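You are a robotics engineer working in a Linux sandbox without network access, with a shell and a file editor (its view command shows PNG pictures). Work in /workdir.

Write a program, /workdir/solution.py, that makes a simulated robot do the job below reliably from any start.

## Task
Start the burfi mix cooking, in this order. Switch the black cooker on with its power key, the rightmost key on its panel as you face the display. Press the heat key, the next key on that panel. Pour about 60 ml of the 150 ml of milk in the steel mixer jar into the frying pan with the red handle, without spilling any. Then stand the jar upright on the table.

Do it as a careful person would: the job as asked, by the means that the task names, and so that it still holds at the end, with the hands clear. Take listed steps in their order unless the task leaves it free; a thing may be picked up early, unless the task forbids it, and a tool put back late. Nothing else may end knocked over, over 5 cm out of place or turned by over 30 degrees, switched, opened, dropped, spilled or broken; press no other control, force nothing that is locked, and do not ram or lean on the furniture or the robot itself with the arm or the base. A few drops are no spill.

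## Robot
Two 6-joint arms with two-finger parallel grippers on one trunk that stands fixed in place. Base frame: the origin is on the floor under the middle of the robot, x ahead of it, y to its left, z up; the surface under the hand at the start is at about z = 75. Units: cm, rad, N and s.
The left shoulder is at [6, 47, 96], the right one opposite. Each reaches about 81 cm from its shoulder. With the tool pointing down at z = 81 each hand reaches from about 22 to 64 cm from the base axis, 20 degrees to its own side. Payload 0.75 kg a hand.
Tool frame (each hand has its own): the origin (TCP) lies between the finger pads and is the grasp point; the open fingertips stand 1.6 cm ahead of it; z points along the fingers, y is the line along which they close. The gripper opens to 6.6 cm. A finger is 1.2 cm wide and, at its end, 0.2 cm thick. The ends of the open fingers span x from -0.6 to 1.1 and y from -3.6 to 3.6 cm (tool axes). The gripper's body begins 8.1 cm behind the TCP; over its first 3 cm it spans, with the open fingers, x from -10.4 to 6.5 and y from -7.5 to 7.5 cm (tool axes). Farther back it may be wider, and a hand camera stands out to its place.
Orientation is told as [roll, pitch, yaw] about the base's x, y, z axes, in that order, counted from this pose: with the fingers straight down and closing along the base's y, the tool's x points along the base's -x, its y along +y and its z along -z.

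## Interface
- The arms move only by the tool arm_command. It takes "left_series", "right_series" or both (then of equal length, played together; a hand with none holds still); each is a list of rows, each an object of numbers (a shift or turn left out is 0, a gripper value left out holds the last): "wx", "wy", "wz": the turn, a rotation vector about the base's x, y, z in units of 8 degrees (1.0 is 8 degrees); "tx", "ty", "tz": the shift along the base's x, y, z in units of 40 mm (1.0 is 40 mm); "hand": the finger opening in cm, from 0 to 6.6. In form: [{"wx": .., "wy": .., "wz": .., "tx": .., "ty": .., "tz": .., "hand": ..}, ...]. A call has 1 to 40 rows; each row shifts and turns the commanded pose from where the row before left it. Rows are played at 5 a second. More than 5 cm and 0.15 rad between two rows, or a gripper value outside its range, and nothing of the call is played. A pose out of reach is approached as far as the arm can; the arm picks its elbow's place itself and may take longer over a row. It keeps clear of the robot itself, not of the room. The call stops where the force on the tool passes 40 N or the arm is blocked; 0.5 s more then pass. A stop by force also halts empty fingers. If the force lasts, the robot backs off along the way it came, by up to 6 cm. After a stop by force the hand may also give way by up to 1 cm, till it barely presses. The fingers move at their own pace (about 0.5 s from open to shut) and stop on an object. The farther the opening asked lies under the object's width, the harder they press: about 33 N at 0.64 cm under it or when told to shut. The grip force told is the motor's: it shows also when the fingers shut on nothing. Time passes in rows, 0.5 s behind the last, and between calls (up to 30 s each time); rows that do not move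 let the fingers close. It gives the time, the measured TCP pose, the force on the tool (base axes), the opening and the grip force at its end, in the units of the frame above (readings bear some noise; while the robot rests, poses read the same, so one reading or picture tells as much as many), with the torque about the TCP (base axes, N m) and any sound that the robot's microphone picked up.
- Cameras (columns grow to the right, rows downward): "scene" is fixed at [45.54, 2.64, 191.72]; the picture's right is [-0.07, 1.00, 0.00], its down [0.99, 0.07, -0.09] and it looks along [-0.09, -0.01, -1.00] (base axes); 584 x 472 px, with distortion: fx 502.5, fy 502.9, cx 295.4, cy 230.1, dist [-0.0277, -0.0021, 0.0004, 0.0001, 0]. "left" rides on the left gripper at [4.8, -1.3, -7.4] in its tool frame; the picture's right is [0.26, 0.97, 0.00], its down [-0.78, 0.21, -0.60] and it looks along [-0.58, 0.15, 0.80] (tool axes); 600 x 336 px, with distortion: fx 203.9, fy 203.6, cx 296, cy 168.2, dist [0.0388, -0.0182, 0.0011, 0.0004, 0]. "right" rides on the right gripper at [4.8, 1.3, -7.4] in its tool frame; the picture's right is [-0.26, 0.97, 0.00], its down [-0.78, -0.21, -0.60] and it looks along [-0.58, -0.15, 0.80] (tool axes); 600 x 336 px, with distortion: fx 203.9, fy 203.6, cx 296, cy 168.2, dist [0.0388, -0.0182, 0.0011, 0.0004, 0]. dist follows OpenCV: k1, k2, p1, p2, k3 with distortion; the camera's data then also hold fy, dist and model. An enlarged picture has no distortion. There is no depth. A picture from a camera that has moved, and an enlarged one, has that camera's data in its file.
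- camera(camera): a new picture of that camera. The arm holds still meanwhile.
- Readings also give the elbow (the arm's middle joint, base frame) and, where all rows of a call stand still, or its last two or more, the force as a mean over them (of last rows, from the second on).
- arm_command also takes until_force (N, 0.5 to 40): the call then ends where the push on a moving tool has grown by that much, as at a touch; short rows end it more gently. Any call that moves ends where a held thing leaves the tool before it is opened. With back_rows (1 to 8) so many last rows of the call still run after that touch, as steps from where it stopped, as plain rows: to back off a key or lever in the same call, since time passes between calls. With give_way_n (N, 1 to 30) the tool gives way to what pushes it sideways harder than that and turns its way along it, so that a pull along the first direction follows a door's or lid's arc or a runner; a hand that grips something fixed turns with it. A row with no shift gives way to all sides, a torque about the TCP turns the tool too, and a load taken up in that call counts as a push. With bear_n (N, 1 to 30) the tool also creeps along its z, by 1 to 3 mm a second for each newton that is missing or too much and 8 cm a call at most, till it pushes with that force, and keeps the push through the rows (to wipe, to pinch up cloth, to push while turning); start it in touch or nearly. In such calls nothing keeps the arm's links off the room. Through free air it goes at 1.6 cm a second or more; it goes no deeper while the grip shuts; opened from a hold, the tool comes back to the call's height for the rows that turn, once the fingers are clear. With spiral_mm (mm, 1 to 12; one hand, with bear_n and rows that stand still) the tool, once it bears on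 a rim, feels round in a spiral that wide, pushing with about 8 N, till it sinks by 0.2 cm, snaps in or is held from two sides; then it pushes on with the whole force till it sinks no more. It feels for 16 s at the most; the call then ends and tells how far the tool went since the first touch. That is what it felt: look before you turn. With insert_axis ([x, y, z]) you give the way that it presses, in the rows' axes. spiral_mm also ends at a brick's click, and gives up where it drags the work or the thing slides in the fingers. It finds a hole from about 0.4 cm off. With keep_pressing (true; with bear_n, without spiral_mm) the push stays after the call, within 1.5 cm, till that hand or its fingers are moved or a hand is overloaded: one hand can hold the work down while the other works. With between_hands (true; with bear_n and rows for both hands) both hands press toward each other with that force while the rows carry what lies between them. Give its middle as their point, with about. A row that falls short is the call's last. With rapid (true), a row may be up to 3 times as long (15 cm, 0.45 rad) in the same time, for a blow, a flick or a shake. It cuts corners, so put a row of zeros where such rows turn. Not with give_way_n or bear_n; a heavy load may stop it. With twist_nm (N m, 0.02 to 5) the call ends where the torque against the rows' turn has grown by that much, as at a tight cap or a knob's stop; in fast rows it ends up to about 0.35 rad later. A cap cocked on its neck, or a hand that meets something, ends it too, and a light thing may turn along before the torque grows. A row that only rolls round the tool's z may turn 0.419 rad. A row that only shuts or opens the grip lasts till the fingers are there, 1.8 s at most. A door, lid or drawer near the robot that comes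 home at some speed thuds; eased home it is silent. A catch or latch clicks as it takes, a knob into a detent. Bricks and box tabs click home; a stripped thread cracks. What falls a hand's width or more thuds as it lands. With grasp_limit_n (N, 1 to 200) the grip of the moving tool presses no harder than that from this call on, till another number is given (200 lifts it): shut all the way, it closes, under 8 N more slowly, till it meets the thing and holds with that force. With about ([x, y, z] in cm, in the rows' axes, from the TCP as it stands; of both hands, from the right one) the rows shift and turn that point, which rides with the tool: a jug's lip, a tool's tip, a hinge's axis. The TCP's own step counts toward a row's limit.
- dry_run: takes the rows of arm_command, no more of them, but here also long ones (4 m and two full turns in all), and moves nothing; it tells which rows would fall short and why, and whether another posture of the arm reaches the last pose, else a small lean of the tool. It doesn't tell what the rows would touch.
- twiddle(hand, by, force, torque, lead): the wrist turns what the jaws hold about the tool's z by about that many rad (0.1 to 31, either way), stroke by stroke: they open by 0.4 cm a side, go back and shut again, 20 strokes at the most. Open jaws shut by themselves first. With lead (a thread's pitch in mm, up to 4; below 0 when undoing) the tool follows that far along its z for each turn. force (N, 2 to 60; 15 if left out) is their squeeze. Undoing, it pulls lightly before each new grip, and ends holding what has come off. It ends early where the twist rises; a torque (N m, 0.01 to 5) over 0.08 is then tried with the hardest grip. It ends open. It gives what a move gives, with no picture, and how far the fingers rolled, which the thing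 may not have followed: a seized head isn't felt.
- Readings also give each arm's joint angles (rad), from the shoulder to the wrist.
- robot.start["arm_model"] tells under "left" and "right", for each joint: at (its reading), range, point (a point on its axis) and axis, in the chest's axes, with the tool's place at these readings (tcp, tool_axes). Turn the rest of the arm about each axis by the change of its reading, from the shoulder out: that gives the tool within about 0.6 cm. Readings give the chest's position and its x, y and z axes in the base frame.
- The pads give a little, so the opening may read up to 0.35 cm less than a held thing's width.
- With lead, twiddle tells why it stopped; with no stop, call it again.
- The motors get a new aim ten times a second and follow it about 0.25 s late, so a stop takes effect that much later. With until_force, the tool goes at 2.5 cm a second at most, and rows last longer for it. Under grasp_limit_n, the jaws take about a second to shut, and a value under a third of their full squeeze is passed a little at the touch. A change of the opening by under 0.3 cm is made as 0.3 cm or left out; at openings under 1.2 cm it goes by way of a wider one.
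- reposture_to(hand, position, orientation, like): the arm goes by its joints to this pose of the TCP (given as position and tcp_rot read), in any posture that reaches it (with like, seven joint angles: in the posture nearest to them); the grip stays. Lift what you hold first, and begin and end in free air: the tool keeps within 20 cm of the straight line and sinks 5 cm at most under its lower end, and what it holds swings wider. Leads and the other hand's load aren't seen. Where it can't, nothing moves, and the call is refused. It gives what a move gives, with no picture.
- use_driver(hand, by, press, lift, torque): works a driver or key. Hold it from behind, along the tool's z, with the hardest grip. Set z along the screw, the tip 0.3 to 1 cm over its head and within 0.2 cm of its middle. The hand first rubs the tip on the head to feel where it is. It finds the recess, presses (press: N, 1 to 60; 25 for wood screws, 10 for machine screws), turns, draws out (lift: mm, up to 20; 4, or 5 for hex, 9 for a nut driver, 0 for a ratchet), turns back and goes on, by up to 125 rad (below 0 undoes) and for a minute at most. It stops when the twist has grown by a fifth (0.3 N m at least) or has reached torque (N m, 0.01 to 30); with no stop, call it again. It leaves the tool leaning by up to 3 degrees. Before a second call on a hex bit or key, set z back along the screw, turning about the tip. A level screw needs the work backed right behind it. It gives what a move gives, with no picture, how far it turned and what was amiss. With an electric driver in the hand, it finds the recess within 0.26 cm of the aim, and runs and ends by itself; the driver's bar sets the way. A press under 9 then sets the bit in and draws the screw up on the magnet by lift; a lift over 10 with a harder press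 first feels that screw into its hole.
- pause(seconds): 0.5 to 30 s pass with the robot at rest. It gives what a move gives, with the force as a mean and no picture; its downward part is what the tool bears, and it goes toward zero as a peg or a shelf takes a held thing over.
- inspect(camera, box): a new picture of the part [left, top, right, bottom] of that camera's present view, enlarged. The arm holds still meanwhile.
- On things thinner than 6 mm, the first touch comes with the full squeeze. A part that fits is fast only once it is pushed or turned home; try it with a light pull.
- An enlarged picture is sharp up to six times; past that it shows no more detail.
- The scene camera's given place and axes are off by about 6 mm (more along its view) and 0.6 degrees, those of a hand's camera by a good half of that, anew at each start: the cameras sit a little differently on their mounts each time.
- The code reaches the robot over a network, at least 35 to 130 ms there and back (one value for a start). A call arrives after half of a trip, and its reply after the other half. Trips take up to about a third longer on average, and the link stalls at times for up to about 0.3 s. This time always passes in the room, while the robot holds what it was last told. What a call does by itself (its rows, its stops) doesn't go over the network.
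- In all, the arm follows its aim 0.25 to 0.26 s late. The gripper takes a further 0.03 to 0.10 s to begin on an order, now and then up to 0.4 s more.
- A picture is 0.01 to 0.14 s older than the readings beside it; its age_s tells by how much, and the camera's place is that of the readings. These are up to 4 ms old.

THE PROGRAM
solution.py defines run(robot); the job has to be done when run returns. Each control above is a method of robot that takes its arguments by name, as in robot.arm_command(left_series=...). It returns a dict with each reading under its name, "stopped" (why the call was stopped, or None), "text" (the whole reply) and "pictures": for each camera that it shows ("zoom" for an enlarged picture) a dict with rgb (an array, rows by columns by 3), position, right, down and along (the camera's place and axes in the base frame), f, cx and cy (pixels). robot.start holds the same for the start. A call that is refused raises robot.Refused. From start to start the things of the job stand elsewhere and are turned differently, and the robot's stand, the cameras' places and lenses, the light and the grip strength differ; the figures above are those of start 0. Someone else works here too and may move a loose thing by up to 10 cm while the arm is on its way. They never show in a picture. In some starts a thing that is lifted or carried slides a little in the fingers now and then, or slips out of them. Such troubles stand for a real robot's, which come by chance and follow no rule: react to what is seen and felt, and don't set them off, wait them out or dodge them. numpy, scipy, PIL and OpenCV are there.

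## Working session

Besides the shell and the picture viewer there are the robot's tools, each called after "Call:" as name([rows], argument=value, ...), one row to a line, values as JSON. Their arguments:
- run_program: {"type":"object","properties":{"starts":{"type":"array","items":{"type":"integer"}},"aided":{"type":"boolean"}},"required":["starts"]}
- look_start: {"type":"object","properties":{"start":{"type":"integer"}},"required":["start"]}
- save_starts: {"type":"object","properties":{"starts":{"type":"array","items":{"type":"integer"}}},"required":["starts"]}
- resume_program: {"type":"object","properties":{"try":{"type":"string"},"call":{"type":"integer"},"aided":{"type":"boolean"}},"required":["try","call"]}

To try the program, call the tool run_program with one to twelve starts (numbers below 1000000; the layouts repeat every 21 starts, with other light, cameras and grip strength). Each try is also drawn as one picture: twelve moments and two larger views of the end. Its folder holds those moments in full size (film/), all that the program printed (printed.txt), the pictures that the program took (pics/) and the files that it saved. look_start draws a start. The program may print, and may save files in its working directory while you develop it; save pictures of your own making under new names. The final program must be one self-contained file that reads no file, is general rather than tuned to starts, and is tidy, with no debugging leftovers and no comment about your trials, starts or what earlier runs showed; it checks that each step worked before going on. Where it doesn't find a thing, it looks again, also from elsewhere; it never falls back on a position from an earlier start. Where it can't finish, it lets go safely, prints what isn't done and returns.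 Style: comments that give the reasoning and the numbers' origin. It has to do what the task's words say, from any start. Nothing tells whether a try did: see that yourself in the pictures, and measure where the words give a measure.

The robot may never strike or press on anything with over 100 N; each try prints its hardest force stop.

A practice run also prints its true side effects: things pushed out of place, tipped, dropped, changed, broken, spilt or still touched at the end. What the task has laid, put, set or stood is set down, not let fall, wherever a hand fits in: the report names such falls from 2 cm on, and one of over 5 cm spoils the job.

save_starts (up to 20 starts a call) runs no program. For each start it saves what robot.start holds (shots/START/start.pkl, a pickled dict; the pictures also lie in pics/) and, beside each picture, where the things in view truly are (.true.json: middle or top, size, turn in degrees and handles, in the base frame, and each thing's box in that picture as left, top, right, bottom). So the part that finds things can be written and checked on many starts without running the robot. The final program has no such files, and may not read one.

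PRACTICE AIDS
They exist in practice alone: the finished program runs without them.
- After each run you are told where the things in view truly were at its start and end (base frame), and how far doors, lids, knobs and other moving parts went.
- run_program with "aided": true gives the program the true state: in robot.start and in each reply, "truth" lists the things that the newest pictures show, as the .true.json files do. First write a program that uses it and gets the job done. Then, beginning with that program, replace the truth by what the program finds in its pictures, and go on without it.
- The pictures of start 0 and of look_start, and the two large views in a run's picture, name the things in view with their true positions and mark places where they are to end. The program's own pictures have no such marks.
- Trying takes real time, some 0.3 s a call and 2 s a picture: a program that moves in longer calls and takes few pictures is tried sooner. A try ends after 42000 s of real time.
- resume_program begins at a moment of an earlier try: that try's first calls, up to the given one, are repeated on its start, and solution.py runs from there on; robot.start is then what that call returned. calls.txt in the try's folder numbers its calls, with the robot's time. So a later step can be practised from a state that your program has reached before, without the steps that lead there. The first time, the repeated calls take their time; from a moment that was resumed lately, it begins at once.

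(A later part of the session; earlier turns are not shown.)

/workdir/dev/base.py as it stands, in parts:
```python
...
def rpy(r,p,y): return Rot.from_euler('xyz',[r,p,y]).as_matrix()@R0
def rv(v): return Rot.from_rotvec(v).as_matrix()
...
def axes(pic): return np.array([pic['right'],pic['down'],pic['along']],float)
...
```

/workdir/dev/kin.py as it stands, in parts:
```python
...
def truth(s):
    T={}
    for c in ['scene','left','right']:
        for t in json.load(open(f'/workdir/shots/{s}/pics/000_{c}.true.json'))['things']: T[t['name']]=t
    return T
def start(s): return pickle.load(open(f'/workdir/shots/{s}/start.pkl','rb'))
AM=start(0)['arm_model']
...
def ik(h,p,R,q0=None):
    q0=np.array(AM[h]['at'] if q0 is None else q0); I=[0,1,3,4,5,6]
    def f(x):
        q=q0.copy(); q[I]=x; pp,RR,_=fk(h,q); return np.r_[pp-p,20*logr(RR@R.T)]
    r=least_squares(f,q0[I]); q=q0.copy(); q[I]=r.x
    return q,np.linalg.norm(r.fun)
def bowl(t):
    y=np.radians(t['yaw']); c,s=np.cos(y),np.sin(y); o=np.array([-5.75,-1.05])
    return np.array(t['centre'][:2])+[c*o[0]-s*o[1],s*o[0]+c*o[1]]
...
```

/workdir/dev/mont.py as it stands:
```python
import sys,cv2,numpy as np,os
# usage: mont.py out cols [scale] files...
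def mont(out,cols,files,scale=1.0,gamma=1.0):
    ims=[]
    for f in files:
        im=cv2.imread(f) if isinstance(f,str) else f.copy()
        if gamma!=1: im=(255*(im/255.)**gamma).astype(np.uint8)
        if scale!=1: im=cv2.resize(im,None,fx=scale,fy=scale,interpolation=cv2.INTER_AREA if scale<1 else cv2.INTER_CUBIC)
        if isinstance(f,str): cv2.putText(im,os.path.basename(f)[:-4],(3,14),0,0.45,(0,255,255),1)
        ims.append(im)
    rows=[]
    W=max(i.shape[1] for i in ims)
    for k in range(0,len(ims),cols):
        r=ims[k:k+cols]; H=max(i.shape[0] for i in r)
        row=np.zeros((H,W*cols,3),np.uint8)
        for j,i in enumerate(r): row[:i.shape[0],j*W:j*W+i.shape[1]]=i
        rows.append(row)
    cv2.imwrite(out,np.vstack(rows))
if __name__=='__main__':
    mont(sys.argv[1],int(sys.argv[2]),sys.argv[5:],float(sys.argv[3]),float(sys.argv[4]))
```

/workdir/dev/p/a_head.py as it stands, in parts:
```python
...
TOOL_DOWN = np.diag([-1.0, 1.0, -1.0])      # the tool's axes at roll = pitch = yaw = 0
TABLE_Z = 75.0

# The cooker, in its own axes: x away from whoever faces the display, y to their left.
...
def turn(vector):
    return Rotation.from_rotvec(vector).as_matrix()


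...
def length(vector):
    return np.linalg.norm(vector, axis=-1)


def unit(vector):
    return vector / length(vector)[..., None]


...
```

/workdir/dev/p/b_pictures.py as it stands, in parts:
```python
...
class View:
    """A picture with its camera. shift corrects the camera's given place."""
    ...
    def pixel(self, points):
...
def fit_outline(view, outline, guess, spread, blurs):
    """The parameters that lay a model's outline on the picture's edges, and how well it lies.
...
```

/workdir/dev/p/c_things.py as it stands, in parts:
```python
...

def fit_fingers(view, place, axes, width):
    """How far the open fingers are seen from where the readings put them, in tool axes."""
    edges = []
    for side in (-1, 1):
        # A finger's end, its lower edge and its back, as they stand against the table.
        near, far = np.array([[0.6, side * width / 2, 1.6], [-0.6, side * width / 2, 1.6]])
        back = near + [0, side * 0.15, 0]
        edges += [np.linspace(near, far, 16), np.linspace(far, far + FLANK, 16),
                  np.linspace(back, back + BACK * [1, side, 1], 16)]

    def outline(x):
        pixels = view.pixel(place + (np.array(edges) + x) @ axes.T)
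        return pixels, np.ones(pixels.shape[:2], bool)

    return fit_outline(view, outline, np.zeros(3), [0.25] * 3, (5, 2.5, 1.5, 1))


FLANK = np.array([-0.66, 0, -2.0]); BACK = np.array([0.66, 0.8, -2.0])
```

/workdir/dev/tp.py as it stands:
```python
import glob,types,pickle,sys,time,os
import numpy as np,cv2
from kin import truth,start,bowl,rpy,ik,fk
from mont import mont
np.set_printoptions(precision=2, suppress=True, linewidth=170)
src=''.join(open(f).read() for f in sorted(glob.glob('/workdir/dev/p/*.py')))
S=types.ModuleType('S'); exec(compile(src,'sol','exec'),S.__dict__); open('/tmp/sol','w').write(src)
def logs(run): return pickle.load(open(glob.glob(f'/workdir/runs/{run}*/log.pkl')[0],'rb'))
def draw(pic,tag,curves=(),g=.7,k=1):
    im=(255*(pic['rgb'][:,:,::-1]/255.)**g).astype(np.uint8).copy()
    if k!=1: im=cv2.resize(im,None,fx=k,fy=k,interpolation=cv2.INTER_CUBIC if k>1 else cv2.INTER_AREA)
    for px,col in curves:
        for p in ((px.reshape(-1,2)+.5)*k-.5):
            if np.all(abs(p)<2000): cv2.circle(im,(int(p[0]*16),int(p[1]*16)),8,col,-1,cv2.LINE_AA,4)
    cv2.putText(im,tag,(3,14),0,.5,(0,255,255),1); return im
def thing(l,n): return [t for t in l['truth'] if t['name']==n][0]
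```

```bash
cd /workdir/dev; python - <<'E'
s=open('p/c_things.py').read()
old=s[s.index("def fit_fingers"):]
new='''def fit_fingers(view, place, axes, width):
    """How far the open fingers are seen from where the readings put them, in tool axes."""
    edges = []
    for side in (-1, 1):
        # A finger's end and the two edges that run back from it, as they stand against the table.
        near = FINGERTIP + [0, side * width / 2, 0]
        far = near - [0.93, 0, 0]
        edges += [np.linspace(near, far, 16), np.linspace(far, far + [-1.0, side * 0.34, -2], 16),
                  np.linspace(near, near + [0.3, side * 1.36, -2], 16)]

    def outline(x):
        pixels = view.pixel(place + (np.array(edges) + x) @ axes.T)
        return pixels, np.ones(pixels.shape[:2], bool)

    return fit_outline(view, outline, np.zeros(3), [0.25] * 3, (4, 2.5, 1.5, 1))


'''
s=s.replace(old,new); open('p/c_things.py','w').write(s)
s=open('p/a_head.py').read()
s=s.replace("TABLE_Z = 75.0\n","FINGERTIP = np.array([0.92, 0.0, 1.5])      # tool axes: the fingers' corner on the camera's side\nTABLE_Z = 75.0\n")
open('p/a_head.py','w').write(s)
E
cat > u5.py <<'E'
from tp import *
ims=[]
for s in (0,2,9,10,13,14,17,19):
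    L=logs(f'009_start{s}'); out=[s]
    for cam,tag in (('right','start'),('left','start'),('left','park'),('right','park')):
        l=[l for l in L if l['tag']==tag and l['cam']==cam][0]; v=S.View(l['pic']); p=np.array(l['read'][cam+'_position']); R=rpy(*l['read'][cam+'_tcp_rot'])
        x,q=S.fit_fingers(v,p,R,6.6); out+=[cam[0],x,round(q,2)]
    print(*out)
    k={l['tag']:l for l in L}['key 3.5']; kv=S.View(k['pic']); p=np.array(k['read']['right_position']); R=rpy(*k['read']['right_tcp_rot'])
    ims.append(cv2.resize(draw(k['pic'],'',[(kv.pixel(p+(S.FINGERTIP+x)@R.T),(0,0,255))],g=.5)[220:330,170:400],(460,220)))
mont('/workdir/view/a.png',4,ims)
E
python u5.py
```

```text
0 r [0.11 0.01 0.19] 1.68 l [ 0.04 -0.18  0.19] 1.83 l [-0.02 -0.21  0.23] 1.83 r [0.15 0.02 0.17] 1.59
2 r [-0.11  0.05  0.1 ] 1.64 l [ 0.19 -0.09  0.01] 1.71 l [ 0.17 -0.09  0.03] 1.81 r [-0.1   0.06  0.05] 1.71
9 r [-0.13 -0.39 -0.19] 1.56 l [-0.11 -0.13 -0.3 ] 1.65 l [-0.11 -0.12 -0.29] 1.71 r [-0.15 -0.41 -0.13] 1.57
10 r [ 0.1  -0.1  -0.02] 1.76 l [ 0.34 -0.57 -0.63] 1.52 l [ 0.29 -0.55 -0.54] 1.54 r [ 0.12 -0.11 -0.08] 1.75
13 r [-0.13 -0.07 -0.07] 1.34 l [-0.06  0.03  0.06] 2.04 l [-0.05  0.08  0.15] 1.78 r [-0.1  -0.02 -0.08] 1.69
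14 r [ 0.41  0.48 -0.08] 1.65 l [ 0.12 -0.22 -0.21] 1.76 l [ 0.14 -0.18 -0.14] 1.71 r [ 0.44  0.47 -0.08] 1.64
17 r [ 0.09 -0.23  0.82] 1.58 l [-0.07  0.    0.64] 1.74 l [0.02 0.04 0.65] 1.76 r [ 0.08 -0.24  0.89] 1.55
19 r [-0.07 -0.15  0.27] 1.69 l [-0.17 -0.12  0.12] 1.81 l [-0.24 -0.12  0.13] 1.63 r [-0.06 -0.14  0.29] 1.67
```

View /workdir/view/a.png

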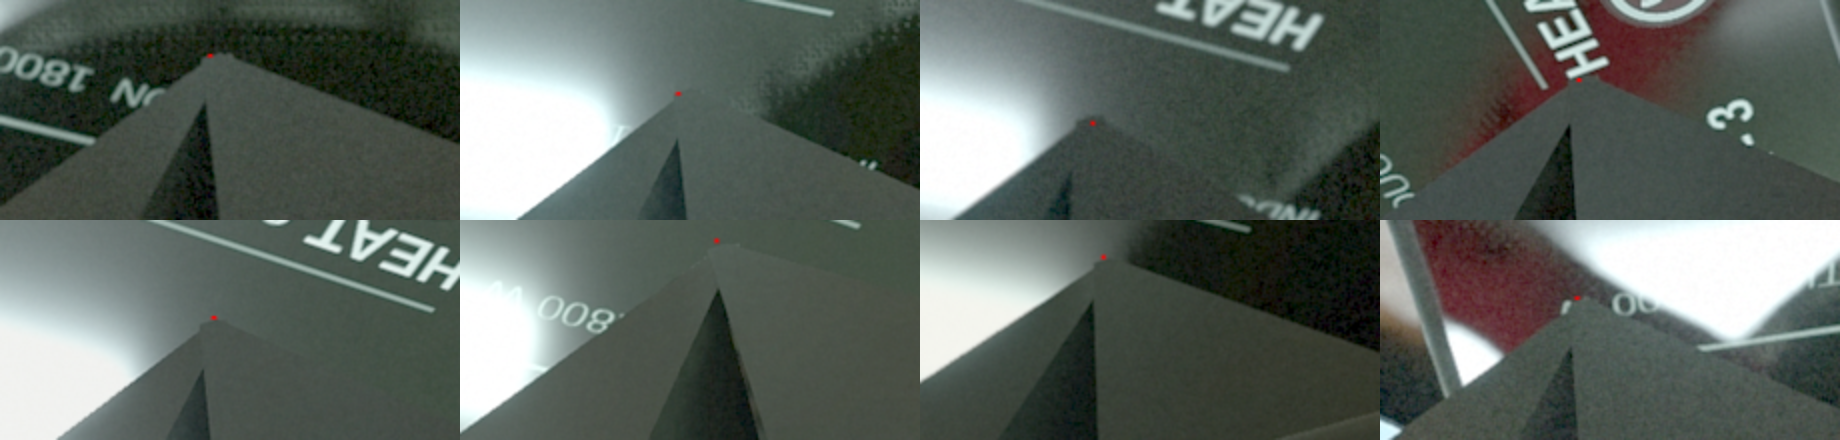

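```bash
cd /workdir/dev; grep -h -i "reach\|short" ../runs/*/printed.txt ../runs/*/calls.txt | cut -c1-400 | head -5; python - <<'E'
from kin import *
print(np.array(AM['left']['range']).round(2))
for s in range(21):
    T=truth(s); b=bowl(T['frying pan']); hd=np.array(T['frying pan']['handles'][0][:2]); v=np.array([6,47])-b; j=np.array(T['mixer jar']['centre'][:2])
    h=(hd-b)/np.linalg.norm(hd-b); seg=b+h*np.linspace(12,24,13)[:,None]
    print(s,b.round(1),'D',np.hypot(*v).round(),'az',np.degrees(np.arctan2(v[1],v[0])).round(),'handle',np.degrees(np.arctan2(h[1],h[0])).round(),'jar',j,'jar-pan',np.linalg.norm(j-b).round(),'jar-handle',np.linalg.norm(seg-j,axis=1).min().round(), start(s)['chest position'])
E
cat > t11.py <<'E'
from kin import *
SH=np.array([6,47,96.])
def table(lam,beta,dm,s,hang=8):
    lam,beta=np.radians([lam,beta])
    J=rv([np.radians(-hang),0,0])@rv([0,lam,0])@np.diag([-1.,1,-1])      # jar axes in tool
    C=np.array([.45,0,-1.3])+J@[0,-4.9,0]
    u=np.array([np.sin(beta),-np.cos(beta),0]); B=J@np.c_[u,np.cross([0,0,1],u),[0,0,1]]
    T=truth(s); c=bowl(T['frying pan']); az=np.arctan2(*(SH[:2]-c)[::-1]); m=az+np.radians(dm); e=np.array([np.cos(m),np.sin(m),0])
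    q=[.9,.4,0,1.1,0,1.0,2.9]; out=[]
    for th,z in ((25,90),(43,85.7),(56,85.7)):
        R=rv([0,0,m])@rv([0,np.radians(th),0])@B.T; lip=C+B@[4.9,0,0]; ft=C+B@[4.4,0,-10.1]
        p=np.r_[c,z]-4*e-R@ft; W=p-20*R[:,2]-SH; h=np.linalg.norm(W[:2]); hm=np.sqrt(56**2-W[2]**2); lack=h-hm
        if h>hm: p[:2]-=W[:2]/h*(h-hm)
        q,err=ik('left',p,R,q)
        low=min((p+R@k)[2] for k in([-10.4,-2.5,-8.1],[-3,-7.5,-8.1],[3,-7.5,-8.1],[-10.4,2.5,-8.1],[6.5,-3,-7]))
        out+=[f'| {th} lack {lack:4.1f} lip {np.linalg.norm((p+R@lip)[:2]-c):.1f} j456 7 {q[3]:.2f} {q[4]:.2f} {q[5]:.2f} {q[6]:.2f} low {low:.0f}']
    print(s,round(np.degrees(lam)),round(np.degrees(beta)),dm,*out)
    return J
J=table(8,25,0,0); print(J.round(2))
for s in (0,13,9):
  for lam,beta in((0,25),(8,25),(8,40),(8,55)):
    for dm in(0,-25,-45): table(lam,beta,dm,s)
E
python t11.py
```

```text
{'stopped': None, 'text': 'left hand would fall short: row 1 (row 1: the arm is stretched; short by 45.9 cm and 0.0 rad; no clear posture reaches the last pose from here)', 'left hand would fall short': 'row 1 (row 1: the arm is stretched; short by 45.9 cm and 0.0 rad; no clear posture reaches the last pose from here)', 'truth': [{'name': 'power key', 'centre': [31.5, -17.5, 81.1], 'handles': [[31
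    [41.2, 5.7, 92.5] 12 ['left hand out of reach, approached as far as the arm can: row 3 (row 3: the arm is stretched; short by 0.7 cm and 0.035 rad)', 'stops so far: 1, the hardest at 40 N']
SHORT ['time: 40.3', "left joints allow a turn about the tool's z of: [1.92, -4.014]"]
[[-3.05  3.05]
 [-1.82  1.22]
 [ 0.    0.  ]
 [ 0.03  3.11]
 [-3.05  3.05]
 [-1.83  2.2 ]
 [-3.05  3.05]]
0 [49.1 -7.8] D 70.0 az 128.0 handle 72.0 jar [27.9 24.8] jar-pan 39.0 jar-handle 30.0 [-0.01, -0.01, 96.0]
1 [41.7  3.8] D 56.0 az 130.0 handle -41.0 jar [24.8 26.7] jar-pan 28.0 jar-handle 40.0 [-0.01, -0.02, 95.99]
2 [48.5  9.7] D 56.0 az 139.0 handle -32.0 jar [30.9 37.8] jar-pan 33.0 jar-handle 44.0 [-0.0, 0.01, 96.0]
3 [48.1 -2.9] D 65.0 az 130.0 handle 57.0 jar [33.3 27.3] jar-pan 34.0 jar-handle 29.0 [0.0, 0.01, 96.01]
4 [43.  4.] D 57.0 az 131.0 handle -33.0 jar [29.4 26.2] jar-pan 26.0 jar-handle 37.0 [-0.01, -0.01, 96.0]
5 [46.9  5.1] D 59.0 az 134.0 handle -17.0 jar [24.9 26.8] jar-pan 31.0 jar-handle 42.0 [0.0, 0.01, 96.0]
6 [48.3  1.1] D 62.0 az 133.0 handle 19.0 jar [29.4 28.2] jar-pan 33.0 jar-handle 38.0 [-0.01, 0.0, 96.01]
7 [47.4  3.7] D 60.0 az 134.0 handle -66.0 jar [33.8 27.4] jar-pan 27.0 jar-handle 39.0 [0.02, -0.01, 96.02]
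8 [55.7  3.8] D 66.0 az 139.0 handle -80.0 jar [41.1 26.2] jar-pan 27.0 jar-handle 38.0 [-0.01, -0.01, 95.99]
9 [41.6 13.1] D 49.0 az 136.0 handle -74.0 jar [26.5 38.1] jar-pan 29.0 jar-handle 41.0 [-0.01, 0.0, 96.02]
10 [53.4 11. ] D 60.0 az 143.0 handle -155.0 jar [28.6 38.3] jar-pan 37.0 jar-handle 35.0 [-0.01, 0.0, 95.99]
11 [51.8  4.2] D 63.0 az 137.0 handle -56.0 jar [27.9 18.5] jar-pan 28.0 jar-handle 39.0 [-0.01, 0.01, 96.01]
12 [47.8  8.5] D 57.0 az 137.0 handle 38.0 jar [30.5 38.1] jar-pan 34.0 jar-handle 35.0 [0.0, 0.0, 96.0]
13 [55.8  7.1] D 64.0 az 141.0 handle -85.0 jar [26.9 25.6] jar-pan 34.0 jar-handle 43.0 [0.0, 0.0, 96.0]
14 [50.3  5. ] D 61.0 az 137.0 handle 32.0 jar [26.6 23.7] jar-pan 30.0 jar-handle 36.0 [0.0, -0.01, 96.0]
15 [44.   9.6] D 53.0 az 135.0 handle 6.0 jar [26.  36.3] jar-pan 32.0 jar-handle 39.0 [0.01, 0.0, 96.0]
16 [54.7  8.8] D 62.0 az 142.0 handle -56.0 jar [25.3 31.5] jar-pan 37.0 jar-handle 49.0 [-0.0, -0.01, 95.98]
17 [39.1 -0.5] D 58.0 az 125.0 handle -37.0 jar [33.7 18.6] jar-pan 20.0 jar-handle 30.0 [-0.0, 0.01, 96.01]
18 [48.8  2.5] D 62.0 az 134.0 handle 20.0 jar [26.1 22.9] jar-pan 31.0 jar-handle 38.0 [-0.01, -0.0, 95.99]
19 [50.5  1.1] D 64.0 az 134.0 handle -121.0 jar [24.4 34.9] jar-pan 43.0 jar-handle 48.0 [-0.01, -0.01, 96.0]
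20 [53.8  5.5] D 63.0 az 139.0 handle 27.0 jar [32.2 24.6] jar-pan 29.0 jar-handle 35.0 [0.01, 0.0, 96.0]
0 8 25 0 | 25 lack 22.5 lip 23.2 j456 7 0.98 0.06 1.38 4.26 low 107 | 43 lack 10.4 lip 13.6 j456 7 0.98 0.07 0.95 4.24 low 100 | 56 lack  3.1 lip 7.8 j456 7 0.98 0.08 0.67 4.21 low 98
[[-0.99  0.   -0.14]
 [ 0.02  0.99 -0.14]
 [ 0.14 -0.14 -0.98]]
0 0 25 0 | 25 lack 21.4 lip 22.1 j456 7 0.98 -0.08 1.32 4.35 low 107 | 43 lack  9.4 lip 12.6 j456 7 0.98 -0.12 0.89 4.40 low 100 | 56 lack  2.3 lip 6.9 j456 7 0.98 -0.19 0.60 4.48 low 97
0 0 25 -25 | 25 lack 19.7 lip 20.4 j456 7 0.98 0.06 1.32 3.90 low 107 | 43 lack  8.5 lip 11.5 j456 7 0.98 0.24 0.92 3.77 low 100 | 56 lack  2.0 lip 6.5 j456 7 0.98 0.48 0.69 3.57 low 97
0 0 25 -45 | 25 lack 18.3 lip 18.9 j456 7 0.98 0.16 1.36 3.55 low 107 | 43 lack  9.0 lip 11.4 j456 7 0.98 0.46 1.06 3.33 low 100 | 56 lack  4.0 lip 7.8 j456 7 0.98 0.76 0.94 3.10 low 97
0 8 25 0 | 25 lack 22.5 lip 23.2 j456 7 0.98 0.06 1.38 4.26 low 107 | 43 lack 10.4 lip 13.6 j456 7 0.98 0.07 0.95 4.24 low 100 | 56 lack  3.1 lip 7.8 j456 7 0.98 0.08 0.67 4.21 low 98
0 8 25 -25 | 25 lack 21.7 lip 22.4 j456 7 0.98 0.16 1.43 3.84 low 107 | 43 lack 10.5 lip 13.5 j456 7 0.98 0.35 1.05 3.68 low 100 | 56 lack  3.9 lip 8.3 j456 7 0.98 0.57 0.85 3.47 low 98
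0 8 25 -45 | 25 lack 20.8 lip 21.4 j456 7 0.98 0.22 1.50 3.51 low 107 | 43 lack 11.5 lip 13.9 j456 7 0.98 0.49 1.21 3.29 low 100 | 56 lack  6.6 lip 10.1 j456 7 0.98 0.75 1.10 3.08 low 98
0 8 40 0 | 25 lack 21.9 lip 22.6 j456 7 0.98 0.01 1.39 4.04 low 107 | 43 lack  9.9 lip 13.1 j456 7 0.98 -0.01 0.95 4.05 low 100 | 56 lack  2.7 lip 7.4 j456 7 0.98 -0.04 0.67 4.07 low 97
0 8 40 -25 | 25 lack 20.4 lip 21.1 j456 7 0.98 0.10 1.41 3.61 low 107 | 43 lack  9.1 lip 12.2 j456 7 0.98 0.28 1.02 3.47 low 100 | 56 lack  2.6 lip 7.0 j456 7 0.98 0.50 0.80 3.28 low 97
0 8 40 -45 | 25 lack 19.0 lip 19.6 j456 7 0.98 0.17 1.46 3.27 low 107 | 43 lack  9.7 lip 12.1 j456 7 0.98 0.45 1.16 3.06 low 100 | 56 lack  4.7 lip 8.4 j456 7 0.98 0.71 1.04 2.85 low 97
0 8 55 0 | 25 lack 20.8 lip 21.6 j456 7 0.98 -0.05 1.38 3.82 low 106 | 43 lack  9.0 lip 12.2 j456 7 0.98 -0.10 0.94 3.87 low 98 | 56 lack  2.0 lip 6.7 j456 7 0.98 -0.16 0.66 3.93 low 95
0 8 55 -25 | 25 lack 18.6 lip 19.3 j456 7 0.98 0.05 1.38 3.38 low 106 | 43 lack  7.4 lip 10.5 j456 7 0.98 0.22 0.98 3.26 low 98 | 56 lack  1.0 lip 5.6 j456 7 0.98 0.43 0.74 3.08 low 95
0 8 55 -45 | 25 lack 16.9 lip 17.5 j456 7 0.98 0.13 1.42 3.02 low 106 | 43 lack  7.6 lip 10.1 j456 7 0.98 0.42 1.10 2.82 low 98 | 56 lack  2.7 lip 6.7 j456 7 0.98 0.69 0.97 2.60 low 95
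13 0 25 0 | 25 lack 15.4 lip 16.2 j456 7 0.98 -0.08 1.32 4.35 low 107 | 43 lack  3.4 lip 6.7 j456 7 0.98 -0.12 0.89 4.41 low 100 | 56 lack -3.7 lip 4.7 j456 7 1.24 -0.24 0.49 4.54 low 97
13 0 25 -25 | 25 lack 13.8 lip 14.5 j456 7 0.98 0.06 1.32 3.91 low 107 | 43 lack  2.5 lip 5.6 j456 7 0.98 0.24 0.92 3.77 low 100 | 56 lack -4.0 lip 4.7 j456 7 1.26 0.57 0.59 3.46 low 97
13 0 25 -45 | 25 lack 12.4 lip 12.9 j456 7 0.98 0.16 1.36 3.55 low 107 | 43 lack  3.1 lip 5.8 j456 7 0.98 0.47 1.06 3.33 low 100 | 56 lack -1.9 lip 4.7 j456 7 1.12 0.80 0.91 3.03 low 97
13 8 25 0 | 25 lack 16.6 lip 17.3 j456 7 0.98 0.06 1.38 4.27 low 107 | 43 lack  4.5 lip 7.7 j456 7 0.98 0.07 0.95 4.24 low 100 | 56 lack -2.8 lip 4.7 j456 7 1.19 0.09 0.58 4.20 low 98
13 8 25 -25 | 25 lack 15.8 lip 16.5 j456 7 0.98 0.16 1.43 3.84 low 107 | 43 lack  4.6 lip 7.6 j456 7 0.98 0.35 1.06 3.67 low 100 | 56 lack -2.0 lip 4.7 j456 7 1.13 0.61 0.80 3.41 low 98
13 8 25 -45 | 25 lack 14.9 lip 15.4 j456 7 0.98 0.22 1.49 3.51 low 107 | 43 lack  5.6 lip 8.1 j456 7 0.98 0.49 1.21 3.29 low 100 | 56 lack  0.7 lip 5.1 j456 7 0.98 0.75 1.11 3.07 low 98
13 8 40 0 | 25 lack 16.0 lip 16.7 j456 7 0.98 0.00 1.39 4.05 low 107 | 43 lack  4.0 lip 7.2 j456 7 0.98 -0.02 0.95 4.06 low 100 | 56 lack -3.2 lip 4.7 j456 7 1.21 -0.05 0.57 4.09 low 97
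13 8 40 -25 | 25 lack 14.5 lip 15.1 j456 7 0.98 0.10 1.41 3.62 low 107 | 43 lack  3.2 lip 6.3 j456 7 0.98 0.28 1.02 3.47 low 100 | 56 lack -3.4 lip 4.7 j456 7 1.22 0.56 0.71 3.20 low 97
13 8 40 -45 | 25 lack 13.1 lip 13.6 j456 7 0.98 0.17 1.46 3.27 low 107 | 43 lack  3.7 lip 6.4 j456 7 0.98 0.45 1.17 3.06 low 100 | 56 lack -1.2 lip 4.7 j456 7 1.08 0.73 1.02 2.80 low 97
13 8 55 0 | 25 lack 14.9 lip 15.6 j456 7 0.98 -0.05 1.38 3.83 low 106 | 43 lack  3.1 lip 6.3 j456 7 0.98 -0.10 0.95 3.88 low 98 | 56 lack -3.9 lip 4.7 j456 7 1.26 -0.20 0.54 3.99 low 95
13 8 55 -25 | 25 lack 12.7 lip 13.4 j456 7 0.98 0.05 1.38 3.39 low 106 | 43 lack  1.5 lip 4.7 j456 7 0.98 0.22 0.98 3.27 low 98 | 56 lack -4.9 lip 4.7 j456 7 1.32 0.52 0.61 2.97 low 95
13 8 55 -45 | 25 lack 11.0 lip 11.5 j456 7 0.98 0.13 1.41 3.03 low 106 | 43 lack  1.7 lip 4.6 j456 7 0.98 0.42 1.11 2.82 low 98 | 56 lack -3.2 lip 4.7 j456 7 1.21 0.75 0.91 2.50 low 95
9 0 25 0 | 25 lack  0.8 lip 1.5 j456 7 0.98 -0.08 1.32 4.37 low 107 | 43 lack -11.2 lip 3.3 j456 7 1.63 -0.18 0.64 4.50 low 100 | 56 lack -18.3 lip 4.7 j456 7 1.95 -0.54 0.27 4.87 low 97
9 0 25 -25 | 25 lack -0.8 lip 0.7 j456 7 1.04 0.05 1.29 3.93 low 107 | 43 lack -12.1 lip 3.3 j456 7 1.68 0.32 0.66 3.67 low 100 | 56 lack -18.6 lip 4.7 j456 7 1.97 0.90 0.41 3.08 low 97
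9 0 25 -45 | 25 lack -2.2 lip 0.7 j456 7 1.14 0.16 1.29 3.56 low 107 | 43 lack -11.6 lip 3.3 j456 7 1.65 0.56 0.84 3.15 low 100 | 56 lack -16.3 lip 4.7 j456 7 1.87 1.01 0.77 2.69 low 97
9 8 25 0 | 25 lack  1.9 lip 2.6 j456 7 0.98 0.06 1.38 4.27 low 107 | 43 lack -10.2 lip 3.3 j456 7 1.59 0.08 0.72 4.23 low 100 | 56 lack -17.5 lip 4.7 j456 7 1.92 0.13 0.32 4.16 low 98
9 8 25 -25 | 25 lack  1.2 lip 1.9 j456 7 0.98 0.16 1.43 3.85 low 107 | 43 lack -10.1 lip 3.3 j456 7 1.58 0.42 0.84 3.56 low 100 | 56 lack -16.6 lip 4.7 j456 7 1.88 0.85 0.61 3.09 low 98
9 8 25 -45 | 25 lack  0.3 lip 0.9 j456 7 0.98 0.22 1.49 3.52 low 107 | 43 lack -9.0 lip 3.3 j456 7 1.53 0.55 1.04 3.15 low 100 | 56 lack -13.8 lip 4.7 j456 7 1.76 0.90 0.94 2.76 low 98
9 8 40 0 | 25 lack  1.4 lip 2.1 j456 7 0.98 0.00 1.39 4.06 low 107 | 43 lack -10.7 lip 3.3 j456 7 1.61 -0.04 0.71 4.09 low 100 | 56 lack -17.8 lip 4.7 j456 7 1.93 -0.15 0.31 4.21 low 97
9 8 40 -25 | 25 lack -0.2 lip 0.7 j456 7 0.99 0.10 1.41 3.64 low 107 | 43 lack -11.5 lip 3.3 j456 7 1.65 0.34 0.78 3.37 low 100 | 56 lack -18.0 lip 4.7 j456 7 1.94 0.80 0.52 2.89 low 97
9 8 40 -45 | 25 lack -1.5 lip 0.7 j456 7 1.09 0.17 1.41 3.28 low 107 | 43 lack -10.9 lip 3.3 j456 7 1.62 0.52 0.95 2.91 low 100 | 56 lack -15.7 lip 4.7 j456 7 1.85 0.90 0.85 2.50 low 97
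9 8 55 0 | 25 lack  0.3 lip 1.0 j456 7 0.98 -0.06 1.38 3.85 low 106 | 43 lack -11.5 lip 3.3 j456 7 1.65 -0.15 0.69 3.97 low 98 | 56 lack -18.5 lip 4.7 j456 7 1.96 -0.45 0.31 4.27 low 95
9 8 55 -25 | 25 lack -1.9 lip 0.7 j456 7 1.12 0.05 1.33 3.41 low 106 | 43 lack -13.1 lip 3.3 j456 7 1.73 0.28 0.70 3.18 low 98 | 56 lack -19.6 lip 4.7 j456 7 2.01 0.79 0.42 2.66 low 95
9 8 55 -45 | 25 lack -3.6 lip 0.7 j456 7 1.22 0.13 1.32 3.04 low 106 | 43 lack -13.0 lip 3.3 j456 7 1.72 0.51 0.86 2.65 low 98 | 56 lack -17.7 lip 4.7 j456 7 1.93 0.94 0.76 2.19 low 95
```

```bash
cd /workdir/dev; python - <<'E'
s=open('t11.py').read()
s=s.replace("rv([0,lam,0])","rv([0,-lam,0])").replace("56**2","57**2")
s=s[:s.index("J=table(8")]+'''
for s in (0,):
  for lam,beta in((8,25),(8,55),(15,25),(15,40),(15,55),(15,70),(22,40)):
    for dm in(-10,-30,-50): table(lam,beta,dm,s)
for s in (9,13):
  for lam,beta in((15,40),(15,55)):
    for dm in(-10,-50,-70): table(lam,beta,dm,s)
'''
open('t11.py','w').write(s)
E
python t11.py
```

```text
0 8 25 -10 | 25 lack 18.2 lip 18.9 j456 7 0.89 -0.16 1.28 4.25 low 105 | 43 lack  6.5 lip 9.8 j456 7 0.89 -0.16 0.84 4.32 low 99 | 56 lack -0.3 lip 4.7 j456 7 0.91 -0.19 0.54 4.38 low 96
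0 8 25 -30 | 25 lack 16.1 lip 16.8 j456 7 0.89 -0.02 1.24 3.89 low 105 | 43 lack  5.4 lip 8.4 j456 7 0.89 0.19 0.85 3.78 low 99 | 56 lack -0.6 lip 4.7 j456 7 0.94 0.47 0.60 3.55 low 96
0 8 25 -50 | 25 lack 14.3 lip 14.8 j456 7 0.89 0.13 1.27 3.51 low 105 | 43 lack  5.7 lip 8.1 j456 7 0.89 0.47 0.98 3.29 low 99 | 56 lack  1.3 lip 5.5 j456 7 0.89 0.79 0.88 3.05 low 96
0 8 55 -10 | 25 lack 14.0 lip 14.7 j456 7 0.89 -0.18 1.15 3.78 low 103 | 43 lack  2.9 lip 6.2 j456 7 0.89 -0.22 0.70 3.88 low 95 | 56 lack -3.2 lip 4.7 j456 7 1.15 -0.44 0.30 4.14 low 92
0 8 55 -30 | 25 lack 11.6 lip 12.2 j456 7 0.89 0.01 1.12 3.37 low 103 | 43 lack  1.4 lip 4.5 j456 7 0.89 0.25 0.71 3.22 low 95 | 56 lack -4.1 lip 4.7 j456 7 1.21 0.82 0.37 2.69 low 92
0 8 55 -50 | 25 lack  9.8 lip 10.3 j456 7 0.89 0.21 1.16 2.95 low 103 | 43 lack  1.8 lip 4.5 j456 7 0.89 0.60 0.89 2.67 low 95 | 56 lack -2.1 lip 4.7 j456 7 1.07 1.03 0.77 2.29 low 92
0 15 25 -10 | 25 lack 17.0 lip 17.8 j456 7 0.89 -0.29 1.22 4.34 low 104 | 43 lack  5.7 lip 9.0 j456 7 0.89 -0.35 0.80 4.50 low 98 | 56 lack -0.8 lip 4.7 j456 7 0.96 -0.51 0.50 4.70 low 95
0 15 25 -30 | 25 lack 14.3 lip 15.0 j456 7 0.89 -0.12 1.14 3.96 low 104 | 43 lack  3.9 lip 6.9 j456 7 0.89 0.05 0.73 3.91 low 98 | 56 lack -2.0 lip 4.7 j456 7 1.05 0.36 0.41 3.67 low 95
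0 15 25 -50 | 25 lack 12.0 lip 12.5 j456 7 0.89 0.08 1.14 3.56 low 104 | 43 lack  3.6 lip 6.2 j456 7 0.89 0.44 0.84 3.33 low 98 | 56 lack -0.6 lip 4.7 j456 7 0.95 0.83 0.71 3.03 low 95
0 15 40 -10 | 25 lack 14.6 lip 15.3 j456 7 0.89 -0.30 1.13 4.11 low 102 | 43 lack  3.6 lip 6.9 j456 7 0.89 -0.39 0.70 4.29 low 95 | 56 lack -2.5 lip 4.7 j456 7 1.09 -0.74 0.36 4.69 low 93
0 15 40 -30 | 25 lack 11.7 lip 12.4 j456 7 0.89 -0.09 1.06 3.70 low 102 | 43 lack  1.6 lip 4.7 j456 7 0.89 0.11 0.64 3.61 low 95 | 56 lack -3.9 lip 4.7 j456 7 1.19 0.66 0.27 3.12 low 93
0 15 40 -50 | 25 lack  9.5 lip 10.1 j456 7 0.89 0.15 1.07 3.26 low 102 | 43 lack  1.5 lip 4.3 j456 7 0.89 0.56 0.78 2.98 low 95 | 56 lack -2.5 lip 4.7 j456 7 1.09 1.06 0.65 2.54 low 93
0 15 55 -10 | 25 lack 12.0 lip 12.7 j456 7 0.89 -0.28 1.04 3.86 low 101 | 43 lack  1.5 lip 4.7 j456 7 0.89 -0.41 0.60 4.06 low 93 | 56 lack -4.2 lip 4.7 j456 7 1.21 -1.11 0.24 4.83 low 90
0 15 55 -30 | 25 lack  9.2 lip 9.9 j456 7 0.89 -0.03 0.98 3.41 low 101 | 43 lack -0.5 lip 3.3 j456 7 0.93 0.23 0.54 3.25 low 93 | 56 lack -5.5 lip 4.7 j456 7 1.30 1.28 0.22 2.25 low 90
0 15 55 -50 | 25 lack  7.4 lip 7.9 j456 7 0.89 0.24 1.02 2.94 low 101 | 43 lack -0.2 lip 3.3 j456 7 0.91 0.70 0.75 2.60 low 93 | 56 lack -3.8 lip 4.7 j456 7 1.19 1.28 0.66 2.07 low 90
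0 15 70 -10 | 25 lack  9.5 lip 10.2 j456 7 0.89 -0.23 0.95 3.58 low 100 | 43 lack -0.6 lip 3.3 j456 7 0.94 -0.39 0.47 3.80 low 92 | 56 lack -5.8 lip 4.7 j456 7 1.32 -1.82 0.17 5.29 low 89
0 15 70 -30 | 25 lack  7.0 lip 7.7 j456 7 0.89 0.07 0.92 3.09 low 100 | 43 lack -2.2 lip 3.3 j456 7 1.07 0.49 0.43 2.75 low 92 | 56 lack -6.8 lip 4.7 j456 7 1.38 1.77 0.29 1.50 low 89
0 15 70 -50 | 25 lack  5.8 lip 6.3 j456 7 0.89 0.35 1.00 2.60 low 100 | 43 lack -1.4 lip 3.3 j456 7 1.01 0.89 0.74 2.16 low 92 | 56 lack -4.5 lip 4.7 j456 7 1.24 1.43 0.73 1.65 low 89
0 22 40 -10 | 25 lack 13.1 lip 13.8 j456 7 0.89 -0.43 1.05 4.21 low 101 | 43 lack  2.7 lip 6.0 j456 7 0.89 -0.62 0.65 4.51 low 94 | 56 lack -3.0 lip 4.7 j456 7 1.13 -1.20 0.38 5.17 low 92
0 22 40 -30 | 25 lack  9.7 lip 10.4 j456 7 0.89 -0.18 0.93 3.79 low 101 | 43 lack  0.1 lip 3.3 j456 7 0.89 -0.04 0.51 3.77 low 94 | 56 lack -5.1 lip 4.7 j456 7 1.27 0.92 0.09 2.88 low 92
0 22 40 -50 | 25 lack  7.2 lip 7.7 j456 7 0.89 0.12 0.92 3.29 low 101 | 43 lack -0.5 lip 3.3 j456 7 0.93 0.61 0.62 2.95 low 94 | 56 lack -4.2 lip 4.7 j456 7 1.22 1.32 0.52 2.31 low 92
9 15 40 -10 | 25 lack -5.8 lip 0.7 j456 7 1.29 -0.35 0.99 4.23 low 102 | 43 lack -16.7 lip 3.3 j456 7 1.85 -0.82 0.41 4.80 low 95 | 56 lack -22.9 lip 4.7 j456 7 2.11 -1.94 0.32 5.99 low 93
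9 15 40 -50 | 25 lack -11.0 lip 0.7 j456 7 1.56 0.15 0.82 3.26 low 102 | 43 lack -19.1 lip 3.3 j456 7 1.95 0.96 0.49 2.48 low 95 | 56 lack -22.9 lip 4.7 j456 7 2.11 1.59 0.62 1.85 low 93
9 15 40 -70 | 25 lack -12.2 lip 0.7 j456 7 1.62 0.41 0.92 2.73 low 102 | 43 lack -17.1 lip 3.3 j456 7 1.86 1.01 0.85 2.15 low 95 | 56 lack -18.6 lip 4.7 j456 7 1.94 1.31 1.00 1.86 low 93
9 15 55 -10 | 25 lack -8.3 lip 0.7 j456 7 1.43 -0.36 0.85 4.01 low 101 | 43 lack -18.9 lip 3.3 j456 7 1.94 -1.10 0.31 4.84 low 93 | 56 lack -24.5 lip 4.7 j456 7 2.19 -2.32 0.39 6.12 low 90
9 15 55 -50 | 25 lack -13.1 lip 0.7 j456 7 1.66 0.29 0.74 2.88 low 101 | 43 lack -20.8 lip 3.3 j456 7 2.02 1.22 0.52 1.96 low 93 | 56 lack -24.1 lip 4.7 j456 7 2.17 1.73 0.71 1.43 low 90
9 15 55 -70 | 25 lack -13.7 lip 0.7 j456 7 1.68 0.54 0.91 2.35 low 101 | 43 lack -18.1 lip 3.3 j456 7 1.91 1.12 0.90 1.76 low 93 | 56 lack -19.3 lip 4.7 j456 7 1.98 1.38 1.08 1.50 low 90
13 15 40 -10 | 25 lack  8.7 lip 9.4 j456 7 0.89 -0.30 1.13 4.12 low 102 | 43 lack -2.3 lip 3.3 j456 7 1.07 -0.45 0.63 4.37 low 95 | 56 lack -8.4 lip 4.7 j456 7 1.46 -1.17 0.27 5.15 low 93
13 15 40 -50 | 25 lack  3.6 lip 4.2 j456 7 0.89 0.14 1.07 3.27 low 102 | 43 lack -4.5 lip 3.3 j456 7 1.23 0.66 0.66 2.85 low 95 | 56 lack -8.4 lip 4.7 j456 7 1.46 1.27 0.60 2.28 low 93
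13 15 40 -70 | 25 lack  2.4 lip 2.8 j456 7 0.89 0.36 1.17 2.84 low 102 | 43 lack -2.6 lip 3.3 j456 7 1.10 0.82 0.99 2.47 low 95 | 56 lack -4.4 lip 4.7 j456 7 1.23 1.16 1.02 2.21 low 93
13 15 55 -10 | 25 lack  6.1 lip 6.8 j456 7 0.89 -0.29 1.04 3.87 low 101 | 43 lack -4.4 lip 3.3 j456 7 1.23 -0.54 0.47 4.22 low 93 | 56 lack -10.1 lip 4.7 j456 7 1.56 -1.76 0.23 5.50 low 90
13 15 55 -50 | 25 lack  1.5 lip 2.1 j456 7 0.89 0.24 1.02 2.95 low 101 | 43 lack -6.2 lip 3.3 j456 7 1.34 0.87 0.62 2.38 low 93 | 56 lack -9.7 lip 4.7 j456 7 1.54 1.47 0.65 1.81 low 90
13 15 55 -70 | 25 lack  1.0 lip 1.4 j456 7 0.89 0.46 1.16 2.51 low 101 | 43 lack -3.7 lip 3.3 j456 7 1.18 0.95 1.00 2.09 low 93 | 56 lack -5.2 lip 4.7 j456 7 1.28 1.26 1.07 1.85 low 90
```

```bash
cd /workdir/dev
cat > p/d_jar.py <<'E'
def fit_rim(view, mouth, axes, doubt, lean, hinge=None):
    """The jar's mouth and axes, refined from its rolled rim, and the fit's score.

    It may be off by doubt (cm) and lean (rad), the latter about hinge.
    """
    hinge = mouth if hinge is None else hinge

    def pose(x):
        swing = turn(axes[:, :2] @ x[3:])
        return hinge + x[:3] + swing @ (mouth - hinge), swing @ axes

    def outline(x):
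        middle, frame = pose(x)
        spokes = RING @ frame.T
        rim = middle + RIM_R * spokes
        aside = BEAD * unit(np.cross(np.cross(frame[:, 2], spokes), rim - view.place))
        return view.pixel([rim + aside, rim - aside]), np.ones((2, len(rim)), bool)

    blurs = (10, 5, 2.5, 1.4, 1) if doubt > 0.5 else (6, 3, 1.6, 1)
    x, score = fit_outline(view, outline, np.zeros(5), [doubt] * 3 + [lean] * 2, blurs)
    DBG['rim'] = outline(x)[0]
    return (*pose(x), score)


def volume(height, slope):
    """The milk under the plane z = height + slope . (x, y), in the jar's axes."""
    z = (np.arange(100) + 0.5) * -DEPTH / 100
    r = WALL_R + TAPER * z
    chord = np.clip((z - height) / (r * (length(slope) + 1e-3)), -1, 1)
    return float((r * r * (np.arccos(chord) - chord * np.sqrt(1 - chord ** 2))).mean() * DEPTH)


def height_of(ml, slope):
    heights = np.linspace(-14, 0, 141)
    return float(np.interp(ml, [volume(h, slope) for h in heights], heights))


def shoreline(ml, slope):
    """Where that much milk meets the jar's wall and floor."""
    height = height_of(ml, slope)
    rise = RING[:, :2] @ slope
    z = np.maximum((height + WALL_R * rise) / (1 - TAPER * rise), -DEPTH)
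    xy = RING[:, :2] * (WALL_R + TAPER * z)[:, None]
    dry = z - height - xy @ slope
    return np.c_[xy + np.outer(dry, slope / (slope @ slope + 1e-6)), z]


def fit_milk(view, mouth, axes, ml, up, doubt_ml, doubt_slope):
    """How much milk the jar holds, which way is up by its surface, and the fit's score."""
    eye = (view.place - mouth) @ axes
    up = up @ axes

    def outline(x):
        shore = shoreline(x[0], x[1:])
        through_mouth = shore - (eye - shore) * shore[:, 2:] / (eye[2] - shore[:, 2:])
        return view.pixel(mouth + shore @ axes.T)[None], length(through_mouth)[None] < WALL_R - 0.35

    x, score = fit_outline(view, outline, np.r_[ml, -up[:2] / up[2]],
                           [doubt_ml, doubt_slope, doubt_slope], (4, 2, 1.2, 1))
    DBG['milk'] = outline(x)
    return x[0], axes @ unit(np.r_[-x[1:], 1]), score


E
cat > u7.py <<'E'
from tp import *
for run in [f'009_start{s}' for s in (0,2,9,10,13,14,17,19)]:
    L={l['tag']:l for l in logs(run)}; out=[run[4:]]
    for t in ('jar 1','jar 2','above','down','lifted','28'):
        l=L[t]; v=S.View(l['pic']); top=np.array(thing(l,'mixer jar')['centre'])+[0,0,4.99]; p=np.array(l['read']['left_position']); R=rpy(*l['read']['left_tcp_rot']); t0=time.time()
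        if t=='jar 1': c,A,q=S.fit_rim(v,top,np.eye(3),.8,.05)
        elif t in('jar 2','above','down'): c,A,q=S.fit_rim(v,c,A,.35,.025)
        else: c,A,q=S.fit_rim(v,p+R@rel[0],R@rel[1],.35,.07 if t=='lifted' else .03,hinge=p+R@[0,0,-1.5])
        rel=(c-p)@R,R.T@A
        up=A[:,2] if t not in('lifted','28') else S.UP if t=='lifted' else up
        ml,up,qm=S.fit_milk(v,c,A,150,up,20,.06 if t in('lifted','28') else .02)
        out+=['|',t,round(q,2),round(ml),round(qm,2)]+([np.degrees(np.arccos(up@A[:,2])).round(1),thing(l,'mixer jar')['tilt']] if t in('lifted','28') else [])
    print(*out,round(time.time()-t0,2))
E
python u7.py
```

```text
start0 | jar 1 1.29 144 1.59 | jar 2 1.15 145 1.67 | above 1.07 142 1.29 | down 1.08 145 1.33 | lifted 0.98 106 1.09 14.9 11 | 28 0.97 125 1.01 36.6 37 0.24
start2 | jar 1 1.41 143 1.66 | jar 2 1.2 143 1.76 | above 1.05 143 1.37 | down 0.98 144 1.31 | lifted 1.06 136 0.95 7.3 6 | 28 1.01 139 0.93 29.3 30 0.15
start9 | jar 1 1.43 144 1.7 | jar 2 1.25 143 1.81 | above 1.09 144 1.37 | down 0.9 149 1.01 | lifted 1.08 138 1.18 8.7 8 | 28 0.99 136 0.81 30.8 33 0.15
start10 | jar 1 1.34 145 1.61 | jar 2 1.1 143 1.57 | above 1.04 142 1.22 | down 0.86 145 1.23 | lifted 0.85 144 1.04 9.6 9 | 28 0.86 152 0.89 28.0 30 0.15
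start13 | jar 1 1.37 141 1.84 | jar 2 1.18 143 1.6 | above 1.1 141 1.26 | down 1.03 145 1.37 | lifted 1.13 143 1.26 7.8 7 | 28 1.15 146 1.4 26.6 28 0.13
start14 | jar 1 1.47 144 1.85 | jar 2 1.26 144 2.05 | above 1.12 144 1.45 | down 1.01 145 1.48 | lifted 1.08 137 1.19 8.7 7 | 28 1.02 125 0.77 30.6 31 0.18
start17 | jar 1 1.42 144 1.65 | jar 2 1.37 143 1.68 | above 1.13 142 1.48 | down 1.04 141 1.12 | lifted 1.12 139 1.22 4.1 3 | 28 1.05 143 1.34 25.2 26 0.13
start19 | jar 1 1.37 143 1.87 | jar 2 1.34 142 1.89 | above 1.13 144 1.61 | down 1.06 143 1.61 | lifted 1.24 142 1.48 6.1 5 | 28 1.16 145 1.52 23.9 25 0.14
```

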